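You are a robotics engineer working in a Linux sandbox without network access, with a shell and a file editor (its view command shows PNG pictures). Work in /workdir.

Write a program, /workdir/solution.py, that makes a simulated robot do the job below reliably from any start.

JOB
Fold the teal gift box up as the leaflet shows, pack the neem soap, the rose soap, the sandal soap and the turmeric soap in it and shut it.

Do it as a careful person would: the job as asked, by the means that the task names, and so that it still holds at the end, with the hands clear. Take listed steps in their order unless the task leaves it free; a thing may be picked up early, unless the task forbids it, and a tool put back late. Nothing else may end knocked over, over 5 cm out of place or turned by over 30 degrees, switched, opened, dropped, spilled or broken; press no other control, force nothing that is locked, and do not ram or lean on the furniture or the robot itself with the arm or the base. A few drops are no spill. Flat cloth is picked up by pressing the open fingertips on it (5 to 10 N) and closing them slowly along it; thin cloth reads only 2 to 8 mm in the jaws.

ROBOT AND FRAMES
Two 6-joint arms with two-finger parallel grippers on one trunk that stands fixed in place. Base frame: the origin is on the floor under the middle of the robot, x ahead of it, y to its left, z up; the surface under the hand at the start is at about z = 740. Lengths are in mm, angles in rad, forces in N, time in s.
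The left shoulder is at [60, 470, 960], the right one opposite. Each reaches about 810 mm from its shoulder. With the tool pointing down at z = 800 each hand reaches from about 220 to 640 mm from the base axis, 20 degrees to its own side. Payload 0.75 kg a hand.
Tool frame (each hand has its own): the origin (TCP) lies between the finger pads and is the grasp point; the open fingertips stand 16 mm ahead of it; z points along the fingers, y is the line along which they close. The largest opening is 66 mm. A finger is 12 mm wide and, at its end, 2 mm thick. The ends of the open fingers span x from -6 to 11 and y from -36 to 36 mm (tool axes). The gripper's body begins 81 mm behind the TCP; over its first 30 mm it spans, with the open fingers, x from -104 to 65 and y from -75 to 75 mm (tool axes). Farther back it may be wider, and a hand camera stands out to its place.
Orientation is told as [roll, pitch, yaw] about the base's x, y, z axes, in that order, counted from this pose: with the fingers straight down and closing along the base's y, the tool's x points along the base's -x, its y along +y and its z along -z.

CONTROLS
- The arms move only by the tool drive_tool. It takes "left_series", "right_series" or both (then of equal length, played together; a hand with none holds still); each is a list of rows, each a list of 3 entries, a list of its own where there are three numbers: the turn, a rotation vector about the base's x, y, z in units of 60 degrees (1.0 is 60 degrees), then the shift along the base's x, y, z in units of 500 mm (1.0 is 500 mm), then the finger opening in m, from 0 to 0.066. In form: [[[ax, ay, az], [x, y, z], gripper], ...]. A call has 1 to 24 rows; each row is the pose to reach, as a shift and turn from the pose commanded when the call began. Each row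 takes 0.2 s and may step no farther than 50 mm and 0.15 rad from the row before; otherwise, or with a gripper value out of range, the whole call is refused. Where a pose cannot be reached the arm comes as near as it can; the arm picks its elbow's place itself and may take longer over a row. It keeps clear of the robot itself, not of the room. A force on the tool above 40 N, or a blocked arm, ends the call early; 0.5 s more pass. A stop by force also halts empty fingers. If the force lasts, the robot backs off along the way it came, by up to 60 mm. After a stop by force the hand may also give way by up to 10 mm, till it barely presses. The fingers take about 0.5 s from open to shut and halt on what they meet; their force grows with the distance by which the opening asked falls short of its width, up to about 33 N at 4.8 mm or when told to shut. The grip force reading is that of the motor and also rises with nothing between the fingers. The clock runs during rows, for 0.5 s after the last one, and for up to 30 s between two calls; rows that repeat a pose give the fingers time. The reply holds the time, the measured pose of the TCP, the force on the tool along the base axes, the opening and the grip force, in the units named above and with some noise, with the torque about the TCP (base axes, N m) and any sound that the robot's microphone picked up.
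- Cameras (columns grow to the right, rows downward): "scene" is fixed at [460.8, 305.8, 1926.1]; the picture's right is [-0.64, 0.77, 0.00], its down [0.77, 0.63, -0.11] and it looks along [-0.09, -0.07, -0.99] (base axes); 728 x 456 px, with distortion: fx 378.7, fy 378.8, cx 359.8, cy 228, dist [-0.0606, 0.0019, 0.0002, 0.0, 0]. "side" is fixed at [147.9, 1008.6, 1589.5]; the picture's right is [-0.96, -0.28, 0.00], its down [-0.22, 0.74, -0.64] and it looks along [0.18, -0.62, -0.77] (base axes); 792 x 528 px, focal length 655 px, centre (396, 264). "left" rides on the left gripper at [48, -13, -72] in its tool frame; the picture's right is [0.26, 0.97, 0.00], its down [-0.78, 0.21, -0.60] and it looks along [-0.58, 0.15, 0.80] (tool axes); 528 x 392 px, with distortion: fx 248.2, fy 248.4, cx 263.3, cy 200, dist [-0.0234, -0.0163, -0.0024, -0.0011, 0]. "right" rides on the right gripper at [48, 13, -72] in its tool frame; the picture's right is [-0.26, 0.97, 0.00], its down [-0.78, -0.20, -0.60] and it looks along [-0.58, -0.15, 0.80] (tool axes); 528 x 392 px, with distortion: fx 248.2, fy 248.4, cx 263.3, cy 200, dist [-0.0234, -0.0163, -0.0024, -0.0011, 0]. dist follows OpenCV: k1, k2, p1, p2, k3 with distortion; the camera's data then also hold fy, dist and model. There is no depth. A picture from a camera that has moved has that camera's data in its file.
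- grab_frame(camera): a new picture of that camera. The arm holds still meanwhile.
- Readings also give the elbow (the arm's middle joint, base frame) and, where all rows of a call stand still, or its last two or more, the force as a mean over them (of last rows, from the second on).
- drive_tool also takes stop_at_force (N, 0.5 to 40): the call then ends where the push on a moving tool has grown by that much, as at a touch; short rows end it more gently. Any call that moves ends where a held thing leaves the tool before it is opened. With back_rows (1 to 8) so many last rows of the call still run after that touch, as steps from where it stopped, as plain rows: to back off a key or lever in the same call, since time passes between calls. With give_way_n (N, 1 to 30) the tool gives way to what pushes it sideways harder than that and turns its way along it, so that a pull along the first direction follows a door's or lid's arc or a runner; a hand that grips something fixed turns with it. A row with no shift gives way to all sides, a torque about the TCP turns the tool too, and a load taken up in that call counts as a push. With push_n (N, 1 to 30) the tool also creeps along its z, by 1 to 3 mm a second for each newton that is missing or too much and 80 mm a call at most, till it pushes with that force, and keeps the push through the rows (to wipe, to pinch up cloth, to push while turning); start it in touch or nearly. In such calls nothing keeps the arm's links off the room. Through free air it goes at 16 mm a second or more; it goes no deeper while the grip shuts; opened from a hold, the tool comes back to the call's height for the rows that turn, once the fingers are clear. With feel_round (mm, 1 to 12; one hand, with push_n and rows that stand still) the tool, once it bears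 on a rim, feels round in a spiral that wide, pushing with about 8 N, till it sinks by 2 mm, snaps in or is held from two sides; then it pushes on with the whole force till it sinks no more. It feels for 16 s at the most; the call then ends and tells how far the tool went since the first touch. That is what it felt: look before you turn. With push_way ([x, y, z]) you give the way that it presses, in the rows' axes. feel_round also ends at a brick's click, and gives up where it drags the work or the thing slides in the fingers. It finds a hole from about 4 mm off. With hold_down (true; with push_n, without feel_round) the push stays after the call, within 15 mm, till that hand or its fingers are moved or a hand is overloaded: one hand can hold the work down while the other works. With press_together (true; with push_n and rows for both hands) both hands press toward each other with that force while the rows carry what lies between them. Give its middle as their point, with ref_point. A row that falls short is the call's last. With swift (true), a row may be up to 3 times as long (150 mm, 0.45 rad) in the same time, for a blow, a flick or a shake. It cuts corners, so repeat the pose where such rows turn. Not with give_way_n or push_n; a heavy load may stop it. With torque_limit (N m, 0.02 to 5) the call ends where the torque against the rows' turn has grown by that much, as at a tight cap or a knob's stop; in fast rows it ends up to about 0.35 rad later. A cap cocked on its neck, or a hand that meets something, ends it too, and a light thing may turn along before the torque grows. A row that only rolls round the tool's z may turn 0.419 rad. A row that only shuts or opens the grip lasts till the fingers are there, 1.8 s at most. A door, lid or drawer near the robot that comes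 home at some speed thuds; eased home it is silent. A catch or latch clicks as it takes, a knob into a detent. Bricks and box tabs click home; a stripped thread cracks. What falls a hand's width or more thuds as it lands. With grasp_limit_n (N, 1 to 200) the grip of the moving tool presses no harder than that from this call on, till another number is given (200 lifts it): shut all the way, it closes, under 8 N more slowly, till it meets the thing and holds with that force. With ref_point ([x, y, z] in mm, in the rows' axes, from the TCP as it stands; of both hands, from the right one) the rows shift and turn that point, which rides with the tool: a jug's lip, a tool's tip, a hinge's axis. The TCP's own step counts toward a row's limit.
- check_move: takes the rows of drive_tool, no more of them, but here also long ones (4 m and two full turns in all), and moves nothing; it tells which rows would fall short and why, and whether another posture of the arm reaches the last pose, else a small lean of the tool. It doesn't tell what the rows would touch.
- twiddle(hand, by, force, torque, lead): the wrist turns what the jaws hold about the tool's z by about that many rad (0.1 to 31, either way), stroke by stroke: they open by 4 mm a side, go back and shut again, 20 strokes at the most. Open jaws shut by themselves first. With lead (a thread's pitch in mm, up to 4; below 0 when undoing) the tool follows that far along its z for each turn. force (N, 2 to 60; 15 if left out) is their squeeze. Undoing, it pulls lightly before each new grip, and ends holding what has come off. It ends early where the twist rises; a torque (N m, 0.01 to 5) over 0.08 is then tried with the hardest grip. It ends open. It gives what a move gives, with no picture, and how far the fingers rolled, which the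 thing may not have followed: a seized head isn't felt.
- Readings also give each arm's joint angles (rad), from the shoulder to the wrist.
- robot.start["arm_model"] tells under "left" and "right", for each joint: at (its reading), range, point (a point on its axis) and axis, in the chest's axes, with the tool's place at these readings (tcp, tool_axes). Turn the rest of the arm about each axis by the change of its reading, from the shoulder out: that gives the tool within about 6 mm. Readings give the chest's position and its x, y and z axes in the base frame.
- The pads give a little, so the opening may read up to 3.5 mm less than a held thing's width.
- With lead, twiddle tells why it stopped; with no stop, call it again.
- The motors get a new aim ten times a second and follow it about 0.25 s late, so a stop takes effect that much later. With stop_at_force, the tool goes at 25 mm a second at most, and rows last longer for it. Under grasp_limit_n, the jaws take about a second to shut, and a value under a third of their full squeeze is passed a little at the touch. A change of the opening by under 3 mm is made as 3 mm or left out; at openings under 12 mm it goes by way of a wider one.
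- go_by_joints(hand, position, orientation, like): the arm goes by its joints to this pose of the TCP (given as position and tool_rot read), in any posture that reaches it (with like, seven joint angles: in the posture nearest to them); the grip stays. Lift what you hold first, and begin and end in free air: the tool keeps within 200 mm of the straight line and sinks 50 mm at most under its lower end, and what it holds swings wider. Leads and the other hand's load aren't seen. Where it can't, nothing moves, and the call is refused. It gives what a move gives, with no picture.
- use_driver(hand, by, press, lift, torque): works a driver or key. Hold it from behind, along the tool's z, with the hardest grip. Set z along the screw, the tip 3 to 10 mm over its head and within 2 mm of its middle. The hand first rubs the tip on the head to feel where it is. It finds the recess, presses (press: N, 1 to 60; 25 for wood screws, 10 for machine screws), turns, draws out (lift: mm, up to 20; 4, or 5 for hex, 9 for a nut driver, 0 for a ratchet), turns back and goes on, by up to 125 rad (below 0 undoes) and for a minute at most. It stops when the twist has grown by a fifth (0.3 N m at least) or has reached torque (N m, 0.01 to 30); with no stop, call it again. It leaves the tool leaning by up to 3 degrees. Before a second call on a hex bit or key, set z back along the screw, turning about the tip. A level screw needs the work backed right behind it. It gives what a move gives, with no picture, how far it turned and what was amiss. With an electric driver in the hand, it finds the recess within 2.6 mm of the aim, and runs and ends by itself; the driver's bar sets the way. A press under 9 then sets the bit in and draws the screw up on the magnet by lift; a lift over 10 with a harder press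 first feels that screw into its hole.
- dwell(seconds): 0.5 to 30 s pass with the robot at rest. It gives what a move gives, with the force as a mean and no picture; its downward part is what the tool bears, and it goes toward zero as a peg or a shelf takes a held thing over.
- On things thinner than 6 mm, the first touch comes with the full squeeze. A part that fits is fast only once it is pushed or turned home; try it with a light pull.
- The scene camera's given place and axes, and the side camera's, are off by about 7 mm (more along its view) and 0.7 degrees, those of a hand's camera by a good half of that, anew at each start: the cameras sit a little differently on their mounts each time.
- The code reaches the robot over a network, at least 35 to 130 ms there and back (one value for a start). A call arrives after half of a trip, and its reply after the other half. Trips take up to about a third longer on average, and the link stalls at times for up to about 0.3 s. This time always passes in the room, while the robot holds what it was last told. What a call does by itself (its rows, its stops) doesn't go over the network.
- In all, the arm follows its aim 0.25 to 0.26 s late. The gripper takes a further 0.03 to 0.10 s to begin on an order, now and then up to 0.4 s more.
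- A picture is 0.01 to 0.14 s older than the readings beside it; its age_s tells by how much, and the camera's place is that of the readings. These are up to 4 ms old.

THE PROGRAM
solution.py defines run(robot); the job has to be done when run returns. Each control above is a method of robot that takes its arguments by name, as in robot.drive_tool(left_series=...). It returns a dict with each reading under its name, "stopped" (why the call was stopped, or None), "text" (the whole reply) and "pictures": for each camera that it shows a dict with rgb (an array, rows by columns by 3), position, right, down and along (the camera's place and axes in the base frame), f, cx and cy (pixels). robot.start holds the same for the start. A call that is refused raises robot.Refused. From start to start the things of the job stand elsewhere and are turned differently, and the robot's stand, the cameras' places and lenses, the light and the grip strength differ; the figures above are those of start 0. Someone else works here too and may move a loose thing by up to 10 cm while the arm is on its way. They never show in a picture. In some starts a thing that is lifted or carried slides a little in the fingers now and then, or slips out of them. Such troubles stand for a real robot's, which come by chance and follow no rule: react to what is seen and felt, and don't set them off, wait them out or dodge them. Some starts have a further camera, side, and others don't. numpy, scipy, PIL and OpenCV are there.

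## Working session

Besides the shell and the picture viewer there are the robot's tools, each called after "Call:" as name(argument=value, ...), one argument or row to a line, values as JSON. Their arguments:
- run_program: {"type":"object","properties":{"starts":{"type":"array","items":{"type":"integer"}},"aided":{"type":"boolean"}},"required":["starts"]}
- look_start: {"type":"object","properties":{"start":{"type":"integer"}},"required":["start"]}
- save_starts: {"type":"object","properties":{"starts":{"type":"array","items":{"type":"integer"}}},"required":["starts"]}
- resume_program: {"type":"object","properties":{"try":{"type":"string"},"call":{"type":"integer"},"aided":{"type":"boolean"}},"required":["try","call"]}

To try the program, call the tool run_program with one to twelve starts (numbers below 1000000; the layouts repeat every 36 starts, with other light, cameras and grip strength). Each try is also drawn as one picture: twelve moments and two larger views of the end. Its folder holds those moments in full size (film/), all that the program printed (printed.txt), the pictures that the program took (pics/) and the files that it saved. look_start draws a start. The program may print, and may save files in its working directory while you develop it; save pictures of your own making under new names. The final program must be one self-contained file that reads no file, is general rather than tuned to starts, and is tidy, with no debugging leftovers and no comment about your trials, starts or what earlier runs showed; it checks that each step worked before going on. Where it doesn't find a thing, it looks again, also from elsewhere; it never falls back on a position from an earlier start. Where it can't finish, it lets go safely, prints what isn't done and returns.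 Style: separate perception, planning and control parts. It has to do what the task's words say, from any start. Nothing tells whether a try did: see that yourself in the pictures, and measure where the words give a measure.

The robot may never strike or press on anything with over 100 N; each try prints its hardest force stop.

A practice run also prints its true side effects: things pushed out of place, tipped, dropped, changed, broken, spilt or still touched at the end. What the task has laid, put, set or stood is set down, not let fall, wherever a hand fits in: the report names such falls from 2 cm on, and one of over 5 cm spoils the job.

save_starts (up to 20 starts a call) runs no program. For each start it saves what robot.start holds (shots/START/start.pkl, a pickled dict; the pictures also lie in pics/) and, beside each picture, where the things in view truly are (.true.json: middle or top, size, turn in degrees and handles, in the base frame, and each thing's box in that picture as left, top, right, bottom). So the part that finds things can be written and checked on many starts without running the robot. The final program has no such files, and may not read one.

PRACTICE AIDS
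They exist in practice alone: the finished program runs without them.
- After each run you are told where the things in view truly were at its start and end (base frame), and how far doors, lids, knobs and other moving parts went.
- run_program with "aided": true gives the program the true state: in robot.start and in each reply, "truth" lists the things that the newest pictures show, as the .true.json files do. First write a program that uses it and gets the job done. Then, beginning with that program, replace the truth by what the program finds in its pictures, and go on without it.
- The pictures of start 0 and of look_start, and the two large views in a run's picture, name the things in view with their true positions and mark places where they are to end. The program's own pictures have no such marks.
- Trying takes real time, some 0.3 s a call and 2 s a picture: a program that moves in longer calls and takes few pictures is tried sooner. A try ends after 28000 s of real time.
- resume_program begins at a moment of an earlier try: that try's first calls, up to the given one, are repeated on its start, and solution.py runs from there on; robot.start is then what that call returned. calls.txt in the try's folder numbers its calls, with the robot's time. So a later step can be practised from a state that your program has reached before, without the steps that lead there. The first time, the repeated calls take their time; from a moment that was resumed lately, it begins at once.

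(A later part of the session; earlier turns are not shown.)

```bash
cd /workdir/src; cat f_job.py
```

```text
# ======================================================================================
# The job
# ======================================================================================

EARS = {'right': ('right front ear', 'left front ear'), 'left': ('right back ear', 'left back ear')}
OTHER = {'left': 'right', 'right': 'left'}
# Poses of the box that suit the stages of the work.
FOR_BLANK, FOR_RIGHT_SIDE, FOR_FRONT, FOR_SOAPS = vec(345, 40, 0), vec(355, -25, 25), vec(345, -30, 95), vec(335, -10, 85)
FOR_RIGHT_WING, FOR_LEFT_WING, FOR_LID = vec(340, -10, 112), vec(345, -5, 72), vec(330, 30, 90)
LOCKED = {'front wall': 90, 'wall top': 90, 'inner wall': 89}
SPRUNG = {'front wall': 50, 'wall top': 60, 'inner wall': 40}
SHUT = {'back wall': 88, 'lid': 92, 'flap': 90, 'left wing': 90, 'right wing': 90}


class Bench:
    """What all steps of the job share: looking, keeping the arms out of each other's way, and moving things about."""

    def __init__(self, robot):
        self.link, self.eyes = Link(robot), Eyes(robot)
        self.arms, self.box = self.link.arms, self.eyes.box
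        self.watching = {}   # the arms that are out of the way, and the point that each one looks at
        self.pictures = self.planner = self.tray = None

    # ---- The arms

    def take(self, side, alone=True):
        """The arm for a move; the other one gets out of its way."""
        if alone and OTHER[side] not in self.watching:
            self.park(OTHER[side])
        self.watching.pop(side, None)
        return self.arms[side]

    def park(self, *sides):
        target = self.box.middle()
        for side in sides:
            if side not in self.watching or np.linalg.norm(self.watching[side] - target) > 70:
                self.arms[side].get_to(watching_way(*PARKING[side], target), 170)
                self.watching[side] = target

    def attempt(self, move, *arguments):
        """Makes a move; where that is broken off, the hands let go and draw back."""
        try:
            move(*arguments)
            return True
        except Blocked:
            self.free_hands()
            return False

    def free_hands(self):
        for side in sorted(self.arms.keys() - self.watching.keys(), key=lambda side: self.arms[side].state.push.any()):
            arm = self.arms[side]
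            for distance in (60, 30, 10):
                with suppress(Blocked):
                    arm.relax()
                    arm.let_go(min(WIDEST, arm.width() + 14), distance)
                    break

    def placed(self, ways):
        return [way.placed(self.box.pose) for way in ways]

    def hover(self, arm, way, height):
        """Brings a hand over a way, and sees that the box is still where it was."""
        arm.travel(way.placed(self.box.pose), height)
        if not self.eyes.box_is_in_place(self.eyes.shoot('scene')):
            raise Blocked('the box has been moved')

    def grip(self, arm, way, force, gap=30):
        self.hover(arm, way.opened(gap).backed(APPROACH), 70)
        arm.reach(way.opened(gap).placed(self.box.pose))
        arm.pinch(force)
        if not CARD / 2 < arm.width() < 2 * CARD:
            raise Blocked('the card is not between the fingers')

    def hold(self, option):
        arm = self.take(option.side, alone=False)
        self.hover(arm, option.ways[0], 80)
        arm.press_flat(option.ways[0].placed(self.box.pose))
        return arm

    # ---- Looking

    def look(self, *guesses):
        """Finds the box anew, with the hands that hold nothing out of the way; from other places where that fails."""
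        free = [side for side, arm in self.arms.items() if not arm.state.push.any()]
        self.park(*free)
        self.pictures = self.eyes.shoot('scene', *free)
        for x, y, height in LOOKOUTS:
            if self.eyes.locate(self.pictures, guesses or [{}]):
                return
            self.free_hands()
            self.pictures = self.pictures_from({side: [watching_way(x, sign(side) * y, height, self.box.middle())]
                                                for side in self.arms})
        raise Unfinished('the box is not to be seen')

    def as_before(self, *names):
        return {name: self.box.angles[name] for name in names}

    def pictures_from(self, views):
        """Pictures of each hand from its ways, and then of all cameras with the arms out of the way."""
        pictures = []
        for side, ways in views.items():
            for way in ways:
                self.take(side).get_to(way, way.p[2] - TABLE - TIP[2])
                self.link.wait(0.5)
                pictures += self.eyes.shoot(side)
        self.park(*self.arms)
        self.link.wait(0.5)
        return pictures + self.eyes.shoot(*CAMERAS)

    def calibrate(self, views):
        for attempt in range(3):
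            self.pictures = self.pictures_from(views)
            if self.eyes.calibrate(self.pictures[-len(CAMERAS):], search=attempt or not views) and self.eyes.calibrate(self.pictures):
                for side, arm in self.arms.items():
                    arm.flaws = self.eyes.flaws(side)
                return
        raise Unfinished('the flat blank is not to be seen')

    def look_for_tray(self):
        for x, y, height in LOOKOUTS:
            self.tray, clearness = find_tray(self.eyes.views(self.pictures))
            if clearness > 0.2:
                return
            self.pictures = self.pictures_from({'right': [watching_way(x, -y, height, vec(500, -300))]})
        raise Unfinished('the tray is not to be seen')

    # ---- Moving the box and the tray

    def ready(self, steps, usual, angles=(), also_clear_of=()):
        """An option for each of the steps; the box is moved first where that is needed."""
        trays = [self.tray, *also_clear_of]
        for ease, room in ((0.09, 4), (0.06, 0), (0.04, 0), (0.04, 0), (0.02, -5)):
            shape = {**self.box.angles, **dict(angles)}
            chosen = [self.planner.choose(options, self.box.pose, ease) for options in steps]
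            if None not in chosen and self.planner.clearance(self.box.pose, shape, trays)[0] > room:
                return chosen
            if max(self.box.angles['left side'], self.box.angles['right side']) > 55:
                self.attempt(self.carry, self.planner.box_place(steps, shape, trays, usual))
            else:
                self.attempt(self.slide, self.planner.box_place(steps, shape, trays, self.box.pose, turnable=False))
            self.look()
        raise Unfinished('the box cannot be brought within reach')

    def slide(self, goal):
        """Drags the flat blank under a pressing finger."""
        options = [Option(side, [holding_way(u, v, 0, flip, 7)], None)
                   for side in SHOULDER for flip in FLIPS for u, v in ((40, 0), (40, 50), (40, -50))]
        option = max(options, key=lambda option: min(0.15, self.planner.comfort(option, [self.box.pose, goal]).min()))
        self.take(option.side)
        arm = self.hold(option)
        arm.follow([option.ways[0].placed(goal)], step=12)
        self.box.pose = goal
        arm.lift()

    def carry(self, goal):
        """Moves the box over the table by one of its sides."""
        option, path = self.planner.carrying(self.box, goal, [self.tray])
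        arm = self.take(option.side)
        self.grip(arm, option.ways[0], 25)
        arm.follow([option.ways[0].placed(pose) for pose in path], step=15, spin=0.07)
        self.box.pose = path[-1]
        arm.let_go()

    def move_tray(self, goal, sideways_first=False):
        for _ in range(4):
            if np.linalg.norm((goal - self.tray)[:2]) < 18:
                return
            self.attempt(self.slide_tray, [vec(self.tray[0], *goal[1:])] * sideways_first + [goal])
            self.look()
            self.look_for_tray()
        raise Unfinished('the tray cannot be moved')

    def slide_tray(self, stops):
        """Drags the tray under a finger that presses on its floor, between the soaps."""
        soaps = [find_soap(self.eyes.views(self.pictures), name, TRAY_FLOOR) for name in SOAP_HUES]
        offset = free_spot(self.tray, [pose for pose, shares in soaps if shares.max() > 0.35])
        yaw = np.degrees(np.arctan2(*(self.tray[:2] - SHOULDER['right'][:2])[::-1]))
        ways = [tray_way(pose + offset, yaw) for a, b in zip([self.tray, *stops], stops) for pose in np.linspace(a, b, 6)]
        arm = self.take('right')
        arm.travel(ways[0], 70)
        arm.press_flat(ways[0])
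        arm.follow(ways[1:], step=12)
        arm.lift()


class Job(Bench):
    """The steps of the job."""

    def __init__(self, robot):
        super().__init__(robot)
        self.home = None
        self.steps = [('clearing the work place', self.get_ready), ('folding the sides up', self.fold_sides),
                      ('folding the ears in', self.fold_ears), ('locking the front wall', self.fold_front),
                      ('folding the wings and the flap', self.fold_lid_edges), ('packing the soaps', self.pack_soaps),
                      ('shutting the lid', self.shut_lid), ('putting the tray back', self.tidy_up)]

    # ---- Getting ready

    def get_ready(self):
        self.calibrate({})
        self.calibrate({'right': [watching_way(x, y, height, self.box.middle())
                                  for x, y, height in ((400, -220, 200), (480, -110, 150), (290, -60, 150))]})
        self.planner = Planner(Room(self.eyes.views(self.pictures)[-len(CAMERAS)]))
        self.look_for_tray()
        self.home = self.tray.copy()
        flat, usual = self.box.angles, vec(*FOR_BLANK[:2], self.box.pose[2])
        sides_up = {**flat, 'left side': 90, 'right side': 90}
        boxes = [(usual, flat), (FOR_RIGHT_SIDE, flat)] + [(pose, sides_up) for pose in np.linspace(FOR_RIGHT_SIDE, FOR_FRONT, 6)]
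        self.move_tray(self.planner.tray_place(self.tray, boxes, 35, 690), sideways_first=True)
        goal = self.planner.box_place([lever_options('left side', 'left')], flat, [self.tray], usual, turnable=False)
        for _ in range(3):
            if np.linalg.norm((goal - self.box.pose)[:2]) > 30:
                self.attempt(self.slide, vec(*goal[:2], self.box.pose[2]))
                self.look()
        self.calibrate({side: calibrating_ways(side) for side in self.arms})

    # ---- Panels that lie flat

    def angle(self, name):
        return self.box.angles[name] + (self.box.angles['wall top'] if name == 'inner wall' else 0)

    def fold(self, name, side, usual, least, beyond):
        """Creases a panel beyond upright, till it stands at the least angle by itself."""
        crease = 'wall top' if name == 'inner wall' else name
        for _ in range(12):
            if self.angle(name) >= least:
                return
            lever = self.ready([lever_options(name, side)], usual, {name: 90})[0].choice
            arm, angle = self.take(side), self.angle(name)
            if angle < 11:
                self.attempt(self.prise, arm, lever, angle)
            else:
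                self.attempt(self.bend, arm, lever, angle, beyond)
            ears = [ear for ear in CREASES if PANELS[ear].parent == name]
            self.look(self.as_before(crease, *ears))
        raise Unfinished(f'the {name} does not stay up')

    def land(self, arm, way):
        self.hover(arm, way, 65)
        arm.press_flat(way.placed(self.box.pose))

    def leave(self, arm, lever, behind, tilt):
        """Frees the panel while the heel still holds the card; rocks the heel off it, for it may have dug in; and rises."""
        arm.state = arm.state._replace(gap=arm.width())
        arm.follow(self.placed([lever.way(behind, tilt, WIDEST)._replace(push=-9 * UP)]), jaw=8)
        arm.follow(self.placed([lever.way(behind, share * tilt, WIDEST, height)
                                for share, height in ((1, 0), (0.75, 0), (0.5, 0), (0.5, 3), (0.5, 25), (0.3, 60))]), step=20)

    def prise(self, arm, lever, angle):
        behind, tilt = lever.close, -3 if angle < 4 else 0
        gap = lever.depth + behind + 4
        self.land(arm, lever.way(behind, tilt, gap))
        arm.follow(self.placed([lever.way(behind, tilt, gap - 4.5).opened(20)]), grasp_limit_n=11)
        self.link.wait(0.5)
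        if arm.width() < lever.depth + behind - 11:   # the toe has slipped over the edge
            return self.leave(arm, lever, behind, 0)
        arm.follow(self.placed(lever.prising(behind, tilt, arm.width())))
        self.link.wait(4)
        self.leave(arm, lever, behind, 47)

    def bend(self, arm, lever, angle, goal):
        behind = min(0.78 * lever.depth, WIDEST - 5 - lever.depth * cos(angle))
        self.land(arm, lever.way(behind, 0, WIDEST - 1))
        for ways in lever.bending(behind, angle, goal):
            arm.follow(self.placed(ways), jaw=4, grasp_limit_n=16)
            if arm.width() > arm.state.gap + 4:   # the panel's edge has jammed on the toe
                break
        self.link.wait(6)
        self.leave(arm, lever, behind, lever.TILT)

    def fold_sides(self):
        self.fold('left side', 'left', self.box.pose, 76, 153)
        self.fold('right side', 'right', FOR_RIGHT_SIDE, 76, 153)

    def fold_lid_edges(self):
        self.fold('right wing', 'left', FOR_RIGHT_WING, 84, 157)
        self.fold('left wing', 'left', FOR_LEFT_WING, 40, 88)
        self.fold('flap', 'left', FOR_LEFT_WING, 40, 88)

    # ---- The ears

    def fold_ears(self):
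        holds = {'right': holding_options('left', 185, 20, 9), 'left': holding_options('right', -145, -25, 9)}
        for _ in range(8):
            todo = {side: [name for name in names if self.box.angles[name] < 74] for side, names in EARS.items()}
            steps = {side: [holds[side]] + [ear_options(name, self.box.angles, side) for name in names]
                     for side, names in todo.items() if names}
            if not steps:
                return
            side = next(iter(steps))
            hold, *options = self.ready(sum(steps.values(), []), FOR_FRONT)
            if not self.attempt(self.turn_ears, hold, dict(zip(todo[side], options))):
                self.look(self.as_before(*todo[side]))
        raise Unfinished('the ears do not stay in')

    def turn_ears(self, hold, options):
        self.take(hold.side)
        holder = self.hold(hold)
        for name, option in options.items():
            arm, start = self.take(option.side, alone=False), self.box.angles[name]
            there, back = (ear_ways(name, self.box.angles, option.choice, np.linspace(a, b, int(abs(b - a) / 8) + 2), upright)
                           for a, b, upright in ((start, 152, False), (152, 92, True)))
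            self.grip(arm, there[0], 14, 38)
            arm.follow(self.placed(there[1:]), spin=0.145)
            self.link.wait(3)
            arm.follow(self.placed(back[1:]), spin=0.145)
            arm.let_go()
            self.look({name: 86, **self.as_before(PANELS[name].parent)})
        holder.lift()

    # ---- The front wall

    def front_is_locked(self):
        return self.box.angles['front wall'] > 80 and self.angle('inner wall') > 160

    def fold_front(self):
        self.fold('inner wall', 'right', FOR_FRONT, 52, 115)
        for _ in range(5):
            hold, raising, rolling, seating = self.ready([
                holding_options('left', 48, 45, 16),
                [Option('right', with_approach(wall_raising_ways(self.box.angles, flip)[0][::4]), flip) for flip in FLIPS],
                [Option('right', Roller(flip).keys(), Roller(flip)) for flip in FLIPS],
                [Option('right', [seating_way(flip)], None) for flip in FLIPS]], FOR_FRONT)
            clicks = self.link.clicks
            self.attempt(self.roll_front, hold, raising.choice, rolling.choice)
            self.look({'front wall': 86, 'wall top': 72, 'inner wall': 105}, SPRUNG, self.as_before(*LOCKED))
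            for _ in range(3):
                if self.box.angles['front wall'] < 72:
                    break
                self.attempt(self.lock_front, rolling.choice, seating.ways[0])
                self.look(LOCKED, SPRUNG)
                if self.front_is_locked() and self.link.clicks > clicks:
                    return
        raise Unfinished('the inner wall does not lock')

    def roll_front(self, hold, flip, roller):
        """Stands the front wall up and rolls the inner wall over it, till its tabs stand on the base."""
        self.take(hold.side)
        holder = self.hold(hold)
        if self.box.angles['front wall'] < 14:
            self.raise_wall(self.take('right', alone=False), flip)
        arm, wall = self.take('right', alone=False), self.box.angles['front wall']
        self.hover(arm, roller.behind_wall(wall), 100)
        arm.reach(roller.behind_wall(wall).placed(self.box.pose))
        arm.follow(self.placed(roller.standing(wall)), step=10)
        arm.follow(self.placed(roller.tucking()), jaw=3, step=4, spin=0.06, grasp_limit_n=200)
        arm.follow(self.placed([roller.astride(24, 3, -10)._replace(push=-6 * UP)]), step=3)
        arm.relax()
        arm.follow([arm.aim().shifted(turn(UP, self.box.pose[2]) @ X * -4).opened(0)] * 3)
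        arm.relax()
        arm.let_go(30, 80)
        self.park('right')
        holder.rock_off()
        holder.lift()

    def raise_wall(self, arm, flip):
        up, back = wall_raising_ways(self.box.angles, flip)
        self.grip(arm, up[0], 20)
        arm.follow(self.placed(up[1:]))
        self.link.wait(2)
        arm.follow(self.placed(back))
        arm.let_go()
        self.look({'front wall': 21})

    def lock_front(self, roller, seating):
        """Squeezes both walls together, slides the fingers down them till the tabs click in, and presses them home."""
        arm, astride = self.take('right'), roller.way(-10, 12, 0, 26)
        self.hover(arm, astride, 75)
        arm.reach(astride.placed(self.box.pose))
        arm.pinch(200)
        arm.relax()
        down = arm.aim()._replace(gap=0, push=-15 * UP)
        arm.follow([down])
        arm.follow([down] * 3, grasp_limit_n=8)
        arm.relax()
        arm.let_go(26, 70)
        arm.travel(seating.placed(self.box.pose), 70)
        arm.press(seating.placed(self.box.pose))
        arm.lift(40)

    # ---- The soaps

    def pack_soaps(self):
        places = [[Option('right', [soap_way(vec(u, v + off, CARD), 90, flip, 44)], flip) for flip in FLIPS]
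                  for u, v, off in SOAP_PLACES]
        self.look_for_tray()
        goal = self.planner.tray_place(self.tray, [(FOR_SOAPS, self.box.angles)], 25, 490)
        self.ready(places, FOR_SOAPS, also_clear_of=[goal])
        self.move_tray(goal)
        for name, options, (_, _, off) in zip(SOAP_HUES, places, SOAP_PLACES):
            for _ in range(4):
                self.attempt(self.pack_soap, name, self.look_for_soap(name), self.ready([options], FOR_SOAPS)[0].ways[0], off)
                self.look()
                if is_packed(self.look_for_soap(name), self.box.pose):
                    break
            else:
                raise Unfinished(f'the {name} is not in the box')

    def look_for_soap(self, name):
        for x, y, height in LOOKOUTS:
            pose, shares = find_soap(self.eyes.views(self.pictures), name, TRAY_FLOOR)
            if shares.max() > 0.4:
                return pose
            self.pictures = self.pictures_from({'right': [watching_way(x, -y, height, target) for target in (self.tray, self.box.pose)]})
        raise Unfinished(f'the {name} is not to be seen')

    def pack_soap(self, name, soap, down, off):
        arm, along = self.take('right'), off * np.sign(down.R[1, 0])
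        arm.travel(picking_way(soap, along), 110)
        pictures = self.eyes.shoot('scene', 'right')
        closer, shares = find_soap(self.eyes.views(pictures), name, TRAY_FLOOR)
        if shares.max() < 0.4 or np.linalg.norm((closer - soap)[:2]) > 15:
            raise Blocked('the soap has been moved')
        arm.reach(picking_way(closer, along).shifted(UP * 35), tries=1)
        arm.reach(picking_way(closer, along))
        arm.pinch(14)
        down = down.placed(self.box.pose).opened(0)
        for move in (lambda: arm.travel(down, 78), lambda: arm.reach(down.shifted(UP * 25)), lambda: arm.follow([down], step=10)):
            if arm.width() < 15:
                raise Blocked('the soap is not in the fingers')
            move()
        arm.follow([down.opened(45)] * 2 + [down.opened(45).backed(60)])

    # ---- The lid

    def lid_is_shut(self):
        return self.box.angles['back wall'] + self.box.angles['lid'] > 174

    def shut_lid(self):
        for _ in range(4):
            front, raising, _ = self.ready([
                [Option('right', [front_holding_way()] + flap_reaching_ways() + flap_tucking_ways()[::5], None)],
                [Option('left', with_approach(lid_raising_ways(self.box.angles, flip)[0][::5]), flip) for flip in FLIPS],
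                [Option('left', lid_lowering_ways(30, 1)[::3] + backing_ways(), None)]], FOR_LID)
            self.attempt(self.close_lid, front.ways[0], raising.choice)
            self.look(SHUT, {**SHUT, 'lid': 69, 'flap': 55}, {'back wall': 50, 'lid': 50, 'flap': 55, 'left wing': 55})
            if self.lid_is_shut():
                return
        raise Unfinished('the lid does not stay shut')

    def close_lid(self, front, flip):
        right = self.take('right')
        self.hover(right, front, 80)
        right.press(front.placed(self.box.pose))
        if self.box.angles['back wall'] < 20:
            self.raise_lid(self.take('left', alone=False), flip)
        left = self.take('left', alone=False)
        ways = self.placed(lid_lowering_ways(self.box.angles['back wall'], self.box.angles['lid']))
        left.travel(ways[0], 190)
        left.reach(ways[0])
        left.follow(ways[1:], step=12)
        self.tuck_flap(left, right)

    def raise_lid(self, arm, flip):
        up, back = lid_raising_ways(self.box.angles, flip)
        self.grip(arm, up[0], 20)
        arm.follow(self.placed(up[1:]), step=20)
        self.link.wait(3)
        arm.follow(self.placed(back), step=20)
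        arm.let_go(40)
        self.look({'back wall': 28, **self.as_before('lid', 'flap')})

    def tuck_flap(self, left, right):
        """The right hand takes the springy lid over from the left one, which then backs the box."""
        right.follow(self.placed(flap_reaching_ways()))
        self.box.pose[:2] = place(self.box.pose, -6 * X)[:2]   # the backing fingers push the box a little
        left.follow(self.placed(backing_ways()[:-1]))
        left.follow(self.placed(backing_ways()[-1:]), step=4)
        right.follow(self.placed(flap_tucking_ways()), step=8)
        self.link.wait(5)
        right.lift(100)
        left.follow([left.aim().backed(100)])

    # ---- Tidying up

    def tidy_up(self):
        self.look_for_tray()
        for _ in range(3):
            poses = np.c_[place(self.box.pose, np.arange(0, 260, 10)[:, None] * X)[:, :2], np.full(26, self.box.pose[2])]
            clear = self.planner.clearance(poses, self.box.angles, np.linspace(self.tray, self.home, 5))
            if clear[0] > 8:
                break
            self.attempt(self.push_box, poses[np.argmax(np.minimum(clear, 20))])
            self.look()
        self.move_tray(self.home)
        if not self.lid_is_shut():
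            raise Unfinished('the lid has come open')

    def push_box(self, goal):
        options = [Option('right', [box_pushing_way(flip)], None) for flip in FLIPS]
        way = max(options, key=lambda option: self.planner.comfort(option, [self.box.pose, goal]).min()).ways[0]
        arm = self.take('right')
        self.hover(arm, way.shifted(X * -15), 70)
        arm.reach(way.shifted(X * -15).placed(self.box.pose))
        arm.follow([way.placed(goal)], step=10)
        self.box.pose = goal
        arm.follow([arm.aim().backed(APPROACH)])
```

```bash
cd /workdir/src; cat d_plan.py
```

```text
# ======================================================================================
# Planning: the hands' ways in the frame of the box, and where box and tray should lie
# ======================================================================================

class Lever:
    """Folds a panel that lies on the table with one hand: one finger (the heel) presses the card
    behind the crease, and the hand tips over it while the other (the toe) pushes the panel."""
    PRESS, TILT = 17.0, 45.0

    def __init__(self, name, along, flip):
        panel = PANELS[name]
        self.outward, self.flip = panel.outward, flip
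        self.axis = np.cross(panel.outward, UP)
        setback = 6.5 if name == 'inner wall' else 0.0   # it bends at the far side of the wall's top
        self.hinge = panel.hinge * (1, 1, 0) + self.axis * along - panel.outward * setback
        self.depth = depth(name) + setback
        self.close = 9.0 if setback else 12.0

    def way(self, behind, tilt, gap, height=None):
        """The heel so far behind the crease: pressing, or at a height over the card."""
        R = turn(self.axis, tilt) @ axes(-UP, self.flip * self.outward)
        heel = self.hinge - self.outward * (behind + TIP_THICKNESS) + UP * (CARD + (-0.5 if height is None else height))
        return tips_at(heel, R, gap, -self.flip * (gap / 2 + TIP_THICKNESS), -UP * self.PRESS * (height is None))

    def keys(self):
        return [self.way(self.close, tilt, gap) for tilt, gap in ((0, WIDEST), (25, 60), (47, 50))] + [self.way(38, self.TILT, 10)]

    def gap(self, behind, tilt, angle):
        """The opening at which the toe has the panel at an angle."""
        e, ahead = behind + TIP_THICKNESS, angle - tilt
        on_edge = (e * cos(tilt) + self.depth * cos(ahead) + CARD / 2 * sin(ahead) - TIP_THICKNESS
                   - 0.098 * (self.depth * sin(ahead) - e * sin(tilt)))
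        if ahead <= 70:
            return on_edge
        return max(on_edge, (e * sin(angle) + CARD / 2 * (1 - cos(angle))) / sin(ahead) - TIP_THICKNESS)

    def carried_to(self, behind, tilt, start, share=1.0):
        """The panel's angle where its edge stays on one spot of the toe."""
        height = self.depth * sin(start) + share * (behind + TIP_THICKNESS) * sin(tilt)
        return tilt + np.degrees(np.arcsin(min(height / self.depth, sin(75))))

    def prising(self, behind, first_tilt, width):
        """Lifts the edge of a flat panel, which is squeezed between the fingers at this width."""
        actual = width - self.depth + 1
        return [self.way(behind, tilt, width + self.gap(actual, tilt, self.carried_to(actual, tilt, 0))
                         - self.gap(actual, 0, 0)).opened(20)
                for tilt in np.r_[first_tilt + vec(0.7, 1.7, 3), np.linspace(5, 47, 15)]]

    def bending(self, behind, start, goal):
        """Takes a panel whose edge is off the table as far towards the goal as one stroke can.
        The hand tips; then, where the toe has got behind the panel, the jaws shut, in two parts."""
        goal = min(goal, 88 + self.TILT + np.degrees(np.arcsin(behind * cos(self.TILT) / self.depth)))
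        parts = [[(tilt, min(self.carried_to(behind, tilt, start - 2, 0.85), goal))
                  for tilt in np.linspace(0, self.TILT, 10)]]
        reached = parts[0][-1][1]
        if self.TILT + 40 < reached < goal:
            shutting = [(self.TILT, angle) for angle in np.linspace(reached, goal, 9)[1:]]
            parts += [shutting[:2], shutting[2:]]
        return [[self.way(behind, tilt, self.gap(behind, tilt, angle)) for tilt, angle in part] for part in parts]


def grip_on(name, angles, u, v, approach, flip, gap=0.0):
    """The way that pinches a panel at (u, v), the fingers pointing along approach, as in the flat blank."""
    R, t = panel_frames(angles)[name]
    return tips_at(R @ vec(u, v, CARD / 2) + t, R @ axes(approach, flip * UP), gap)


APPROACH = 40.0


def with_approach(ways):
    return [ways[0].backed(APPROACH), *ways]


def sign(name):
    return 1 if name.startswith('left') else -1


def ear_ways(name, angles, flip, stops, upright=False):
    """Turns an ear, and on the way stands its side upright."""
    s, panel = sign(name), PANELS[name]
    u = panel.hinge[0] + panel.outward[0] * 37
    sides = np.linspace(88 if upright else angles[panel.parent], 88, len(stops))
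    return [grip_on(name, {**angles, name: stop, panel.parent: side}, u, s * 126, -s * Y, flip) for stop, side in zip(stops, sides)]


def holding_way(u, v, lean, flip, force):
    """Shut fingers press the card down, the hand leaning so far towards the lid."""
    return tips_at(vec(u, v, CARD - 0.5), axes(vec(-sin(lean), 0, -cos(lean)), flip * X), 0, push=-force * UP, lowest=True)


def wall_raising_ways(angles, flip):
    """Lifts the front wall by the inner wall, which stands on it, and eases it half way back."""
    start, top = angles['front wall'], 52.0

    def way(wall, hand):
        bent = {**angles, 'front wall': wall, 'inner wall': angles['inner wall'] + hand - (wall - start)}
        return grip_on('inner wall', bent, -144.7, 0, X, flip)

    hand = min(0.6 * (top - start), 115 - start - angles['wall top'] - angles['inner wall'])
    return ([way(start + (top - start) * t, hand * t) for t in np.linspace(0, 1, 9)],
            [way(wall, hand) for wall in np.linspace(top, 0.45 * top, 5)[1:]])


class Roller:
    """Open jaws astride the front wall: the outer finger stands it up, the inner one tucks the inner wall in."""
    TILT = 38.0

    def __init__(self, flip):
        self.flip = flip

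    def way(self, inward, height, tilt, gap):
        """The outer fingertip so far inward of the front wall's crease, and so high."""
        R = axes(vec(sin(tilt), 0, -cos(tilt)), -self.flip * X)
        return tips_at(PANELS['front wall'].hinge + vec(inward, 0, height), R, gap, self.flip * gap / 2)

    def behind_wall(self, wall):
        return self.way(-56 * cos(wall) - 10, max(4, 40 * sin(wall) - 10), 12, WIDEST)

    def standing(self, wall):
        arc = [self.way(-40 * cos(a) - 1.4, 40 * sin(a) - 1.4 * cos(a), 25, WIDEST) for a in np.linspace(wall + 8, 90, 8)]
        return ([self.behind_wall(wall).shifted(X * 16)] + arc
                + [self.way(1, 40, 25, WIDEST), self.way(1, 40, self.TILT, WIDEST)])

    def astride(self, inward, height, tilt):
        """The inner fingertip at a place, and the outer finger on the upright front wall."""
        gap = (inward + 1) / cos(tilt) if tilt > 0 else (inward + 1) * cos(tilt) - (48.7 - height) * sin(tilt)
        return self.way(inward - gap * cos(tilt), height - gap * sin(tilt), tilt, gap)

    def tucking(self):
        """The inner fingertip goes round the inner wall's crease."""
        ways = []
        for angle in (-35, -15, 0, 15, 30, 45, 58, 68):
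            inward, height = 7.5 + 39 * cos(angle), 48.5 - 39 * sin(angle)
            ways.append(self.astride(inward, height, max(-10, np.degrees(np.arctan2(height - 40, inward)))))
        return ways

    def keys(self):
        return [self.behind_wall(18), self.way(1, 40, self.TILT, WIDEST), self.way(1, 14, 0, 8)]


def seating_way(flip):
    """The fingertips on top of the front wall."""
    return tips_at(vec(-60, 0, 52.5), axes(-UP, flip * Y), 20, push=-18 * UP)


# Where the soaps go (u, v), and how far off their middle they are held so that the fingers miss the ears.
SOAP_PLACES = [(-16, 41, 0), (-16, -41, 0), (34, 41, -15), (34, -41, 15)]
SOAP_GRIP_DEPTH = 12.0


def soap_way(point, yaw, flip, gap):
    """Fingers down across a soap whose underside's middle is at the point, its length along yaw."""
    return tips_at(point + UP * (SOAP[2] - SOAP_GRIP_DEPTH), axes(-UP, flip * turn(UP, yaw) @ Y), gap)


def picking_way(soap, along):
    """The right hand's grip on a soap, so far off its middle along the tool's x."""
    ways = [soap_way(vec(*soap[:2], TABLE + TRAY_FLOOR), soap[2], flip, 56) for flip in FLIPS]
    way = min(ways, key=lambda way: abs(inverse('right', way.p, way.R)[5]))
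    return way.shifted(way.R[:, 0] * along)


def is_packed(soap, box_pose):
    """Whether a soap lies in the box and leaves room for the wings and the flap."""
    return outside(place(soap, rectangle(*SOAP[:2])), np.r_[place(box_pose, 6 * X)[:2], box_pose[2]], vec(118, 186)).max() < 0


def lid_raising_ways(angles, flip):
    """Lifts lid and back wall by the flap, and eases them back."""
    flap = angles['flap']
    start, top, rest = vec(angles['back wall'], angles['lid'], flap), vec(68, 6, flap - 16), vec(36, 1, flap - 4)
    ways = [grip_on('flap', {**angles, 'back wall': wall, 'lid': lid, 'flap': flap}, 254, 0, -X, flip)
            for wall, lid, flap in np.r_[np.linspace(start, top, 11), np.linspace(top, rest, 5)[1:]]]
    return ways[:11], ways[11:]


def front_holding_way():
    """Shut fingers press on top of the front wall, leaning away from the lid."""
    return tips_at(vec(-63, 0, 51), axes(unit(X - UP), -Y), 0, push=-10 * UP, lowest=True)


def outer_face(name, wall, lid, angle, u, v):
    """A point on the outside of the lid, a wing or the flap, and the normal there."""
    R, t = panel_frames({**dict.fromkeys(CREASES, 0.0), name: angle, 'back wall': wall, 'lid': lid})[name]
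    return R @ vec(u, v, 0) + t, -R[:, 2]


def corner_lead(R, normal):
    """How far a fingertip's corner stands out towards a face, in the normal's direction."""
    return normal * TIP_WIDTH / 2 * abs(R[:, 0] @ normal)


def lid_pushing_way(wall, lid, wing=0.0, inward=40.0):
    """One finger pushes the lid (its side on the edge, later its tip on the face), the other tucks the left wing in."""
    inner, normal = outer_face('lid', wall, lid, 0, 196, 60)
    outer, wing_normal = outer_face('left wing', wall, lid, wing, 196, 125)
    across, back = unit(outer - inner), vec(-sin(15), 0, -cos(15))
    R = axes(back - across * (back @ across), -across)
    inner, outer = inner + corner_lead(R, normal), outer + corner_lead(R, wing_normal)
    under_edge = X * 41.5 * sin(max(0, 96 - wall - lid))
    return tips_at((inner + outer) / 2 + under_edge - Y * inward, R, (outer - inner) @ across)


FLAP_PUSH = -60.0   # where along the flap it is pushed


def flap_pushing_way(lid, flap):
    """The jaws astride the flap's crease: one finger on the lid, the other on the flap."""
    on_lid = outer_face('lid', 90, lid, 0, 215, FLAP_PUSH)[0]
    on_flap = outer_face('flap', 90, lid, flap, 260, FLAP_PUSH)[0]
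    across = unit(on_lid - on_flap)
    return tips_at((on_lid + on_flap) / 2, axes(np.cross(Y, across), across), np.linalg.norm(on_lid - on_flap))


def lid_lowering_ways(wall, lid):
    """Stands the back wall up, pushes the left wing in, and takes the wings down between the sides."""
    keys = [(wall, lid, 0, 55), (90, 24, 0, 0), (90, 24, 96, 0), (90, 61, 96, 0), (90, 61, 0, 0)]
    stops = [keys[0]] + [stop for a, b in zip(keys, keys[1:]) for stop in np.linspace(a, b, 8)[1:]]
    ways = [lid_pushing_way(*stop) for stop in stops]
    return [ways[0].shifted(X * 38)] + ways


def backing_ways():
    """From the lid to behind the back wall, where open fingers keep it upright and the box from sliding."""
    R = axes(vec(-sin(48), 0, -cos(48)), -Y)
    behind = tips_at(PANELS['back wall'].hinge + vec(CARD / 2, FLAP_PUSH, 35) + corner_lead(R, X), R, 50)
    return [lid_pushing_way(90, 61, 0, 0).shifted(vec(80, 0, 20)), behind.shifted(vec(45, 0, 40)), behind.shifted(X * 16), behind]


def flap_reaching_ways():
    """From the top of the front wall to the flap's crease."""
    clear, on_flap = front_holding_way().shifted(UP * 3), flap_tucking_ways()[0]
    return [clear, clear.backed(90), on_flap.shifted(UP * 45), on_flap.shifted(UP * 20), on_flap]


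def flap_tucking_ways():
    """Bends the flap in, takes it down behind the inner wall, leaves it there and presses the lid home."""
    keys = [(63, 50), (63, 110), (79, 108), (80, 40), (92, 10)]
    return [flap_pushing_way(*keys[0])] + [flap_pushing_way(*stop) for a, b in zip(keys, keys[1:])
                                           for stop in np.linspace(a, b, 6)[1:]]


def box_pushing_way(flip):
    """Open fingers against the front wall."""
    R = axes(vec(sin(35), 0, -cos(35)), flip * Y)
    return tips_at(vec(-68, 0, 28) - corner_lead(R, X), R, WIDEST)


def viewing_way(x, y, height, heading, lean):
    """The open hand at a place over the table, its camera looking along the heading."""
    ahead = turn(UP, heading) @ X
    return Way(vec(x, y, TABLE + height), axes(ahead * sin(lean) - UP * cos(lean), np.cross(UP, ahead)), WIDEST)


def watching_way(x, y, height, target):
    """The open hand at a place, its camera seeing the target through the gap between the fingers."""
    dx, dy = target[:2] - (x, y)
    slant = np.degrees(np.arctan2(np.hypot(dx, dy) + 48, height + 72))
    return viewing_way(x, y, height, np.degrees(np.arctan2(dy, dx)), np.clip(slant - 58, -22, 20))


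def calibrating_ways(side):
    """Views of the blank in the middle of the table, from postures that tell the joints' errors apart."""
    s = sign(side)
    return [viewing_way(x, s * y, 150, s * heading, lean) for x, y, heading, lean in (
        (420, 160, -135, 25), (240, 160, -135, -25), (280, 80, -30, 25), (280, -40, 30, -25),
        (460, 60, 30, 25), (480, 120, 120, -25))]


# Where the hands wait (x, y, height). The right arm stays low and stretched, for a drying rack hangs over it.
PARKING = {'left': (270, 400, 340), 'right': (470, -360, 260)}
LOOKOUTS = ((440, 220, 240), (330, 130, 220), (460, 100, 220))   # for the left hand; mirrored for the right


Option = namedtuple('Option', 'side ways choice farthest', defaults=[900.0])   # one manner of doing a step
FLIPS = (1, -1)   # the two ways round of a pair of fingers


def lever_options(name, side):
    reach = {'side': 35, 'wall': 15, 'wing': 12, 'flap': 40}[name[-4:]]
    levers = [Lever(name, along, flip) for along in (-reach, 0, reach) for flip in FLIPS]
    return [Option(side, lever.keys(), lever, 500) for lever in levers]


def ear_options(name, angles, side):
    stops = np.linspace(angles[name], 152, 6)
    return [Option(side, with_approach(ear_ways(name, angles, flip, stops)), flip) for flip in FLIPS]


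def holding_options(side, u, lean, force):
    places = (0,) if 0 < u < 60 else (-30, 0, 30)
    return [Option(side, [holding_way(u, v, lean, flip, force)], None) for flip in FLIPS for v in places]


def outside(points, pose, size):
    """How far points lie outside a rectangle at a pose (or at many, one to each row of points)."""
    pose = np.asarray(pose, float)
    local = (points - place(pose, np.zeros((1, 3)))) @ turn(UP, pose[..., 2])
    return (np.abs(local[..., :2]) - size[:2] / 2).max(-1)


class Planner:
    """Judges steps by the joint travel and the room that they leave to spare, and finds places for them."""
    AMPLE = 0.18

    def __init__(self, room):
        self.room = room

    def comfort(self, option, poses):
        poses = np.atleast_2d(poses)
        worst, roll = np.full(len(poses), 1.0), None
        for way in option.ways:
            p, R = place(poses, way.p), turn(UP, poses[:, 2]) @ way.R
            q = inverse(option.side, p, R)
            hand = p[:, None] + hand_points(max(way.gap, 30)) @ np.swapaxes(R, 1, 2)
            off_platform = np.maximum(hand[..., 0] - PLATFORM_FRONT, hand[..., 2] - PLATFORM_TOP)
            spare = [np.minimum(off_platform, self.room.off_stand(hand)).min(1) + 3,
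                     option.farthest - np.linalg.norm((p - SHOULDER[option.side])[:, :2], axis=1)]
            if way.push.any():
                spare.append(self.room.on_table(p) - way.gap / 2)
            worst = np.minimum.reduce([worst, joint_margin(q), np.nan_to_num(q[:, 4] - 0.22), np.min(spare, 0) / 120])
            if roll is not None:   # the wrist cannot pass the end of its roll
                worst[np.abs(q[:, 5] - roll) > np.pi] = -1
            roll = q[:, 5]
        return worst

    def choose(self, options, pose, enough):
        """The easiest of the options with the box where it is, or None."""
        ease = [self.comfort(option, pose)[0] for option in options]
        return options[int(np.argmax(ease))] if max(ease) >= enough else None

    def clearance(self, poses, angles, trays):
        """Of the box at these poses, from trays, leaflet, the robot's platform and the table's edges."""
        poses, edges = np.atleast_2d(poses), footprint(angles)
        points = place(poses, edges)
        high = points[:, edges[:, 2] > PLATFORM_UNDERSIDE - TABLE - 8, 0]
        spare = [self.room.off_stand(points).min(1) - 10, self.room.on_table(poses) - 50,
                 high.min(1, initial=999) - PLATFORM_FRONT]
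        return np.min(spare + [outside(points, tray, TRAY).min(1) for tray in trays], 0)

    def box_place(self, steps, angles, trays, usual, turnable=True):
        """A pose near the usual one at which each step has an easy option, and nothing is in the way."""
        yaws = usual[2] + (np.arange(-40, 41, 5) if turnable else np.zeros(1))
        poses = block(np.arange(270, 461, 10), np.arange(-110, 331, 10), yaws)
        clear = self.clearance(poses, angles, trays)
        keep = clear >= min(12, clear.max())
        poses, clear = poses[keep], clear[keep]
        ease = np.min([np.max([self.comfort(option, poses) for option in options], 0) for options in steps], 0)
        away = np.linalg.norm((poses - usual) * (1, 1, 3), axis=1)
        return poses[np.argmax(1500 * np.minimum(ease, self.AMPLE) + 3 * np.minimum(clear, 25) - away)]

    def carrying(self, box, goal, trays):
        """A grip on a standing wall, and the poses through which it takes the box towards the goal."""
        angles, grips = box.angles, []
        for flip in (1, -1):
            for wall in ('left side', 'right side'):
                if angles[wall] > 55:
                    grips += [grip_on(wall, angles, u, sign(wall) * 127.5, -sign(wall) * Y, flip) for u in (-32, 0, 32)]
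        t = np.linspace(0, 1, 13)
        early, late = np.minimum(2 * t, 1), np.maximum(2 * t - 1, 0)
        paths = [box.pose + (goal - box.pose) * np.c_[shift, shift, spin]
                 for shift, spin in ((t, t), (early, t), (t, late), (t, early), (late, t))]
        path = max(paths, key=lambda poses: min(8, self.clearance(poses[1:], angles, trays).min()))
        options = [Option(side, [grip, grip.backed(APPROACH)], None) for side in SHOULDER for grip in grips]
        ease = np.array([np.minimum.accumulate(self.comfort(option, path)) for option in options])
        for option, row in zip(options, ease):   # the wrist cannot pass the end of its roll on the way
            ways = [option.ways[0].placed(pose) for pose in path]
            roll = inverse(option.side, np.array([w.p for w in ways]), np.array([w.R for w in ways]))[:, 5]
            row[1:][np.cumsum(np.abs(np.diff(roll)) > 2) > 0] = -1
        count = int((ease.max(0) >= 0.05).sum())
        if count < 2:
            raise Unfinished('no hand can move the box')
        return options[int(np.argmax(ease[:, count - 1]))], path[:count]

    def tray_place(self, tray, boxes, room, farthest):
        """A place near the tray's, within the right arm's reach, that leaves room for boxes (pose, angles)."""
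        poses = block(np.arange(310, 721, 10), np.arange(-480, 0, 10), [tray[2]])
        poses = poses[(self.room.on_table(poses) >= 70) & (np.linalg.norm(poses[:, :2] - SHOULDER['right'][:2], axis=1) < farthest)]
        clear = outside(np.concatenate([place(pose, footprint(angles)) for pose, angles in boxes]), poses, TRAY).min(1)
        return poses[np.argmax(20 * np.minimum(clear, room) - np.linalg.norm(poses - tray, axis=1))]


def free_spot(tray, soaps):
    """The offset from the tray's middle, as small as may be, at which a finger has room between the soaps."""
    offsets = block(np.arange(-60, 61, 3), np.arange(-60, 61, 3), [0])
    room = np.min([outside(offsets + tray, soap, SOAP) for soap in soaps] + [np.full(len(offsets), 25)], 0)
    return offsets[np.argmax(np.minimum(room, 14) * 8 + room - 0.3 * np.linalg.norm(offsets, axis=1))]


def tray_way(pose, yaw_of_hand):
    """Shut fingers press on the middle of the tray, leaning outwards as far as the reach demands."""
    outward = (vec(*pose[:2], 0) - SHOULDER['right']) * (1, 1, 0)
    lean = np.interp(np.linalg.norm(outward), (540, 690), (0, 36))
    R = axes(unit(outward) * sin(lean) - UP * cos(lean), turn(UP, yaw_of_hand) @ Y)
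    return tips_at(vec(*pose[:2], TABLE + TRAY_FLOOR - 0.5), R, 0, push=-8 * UP, lowest=True)
```

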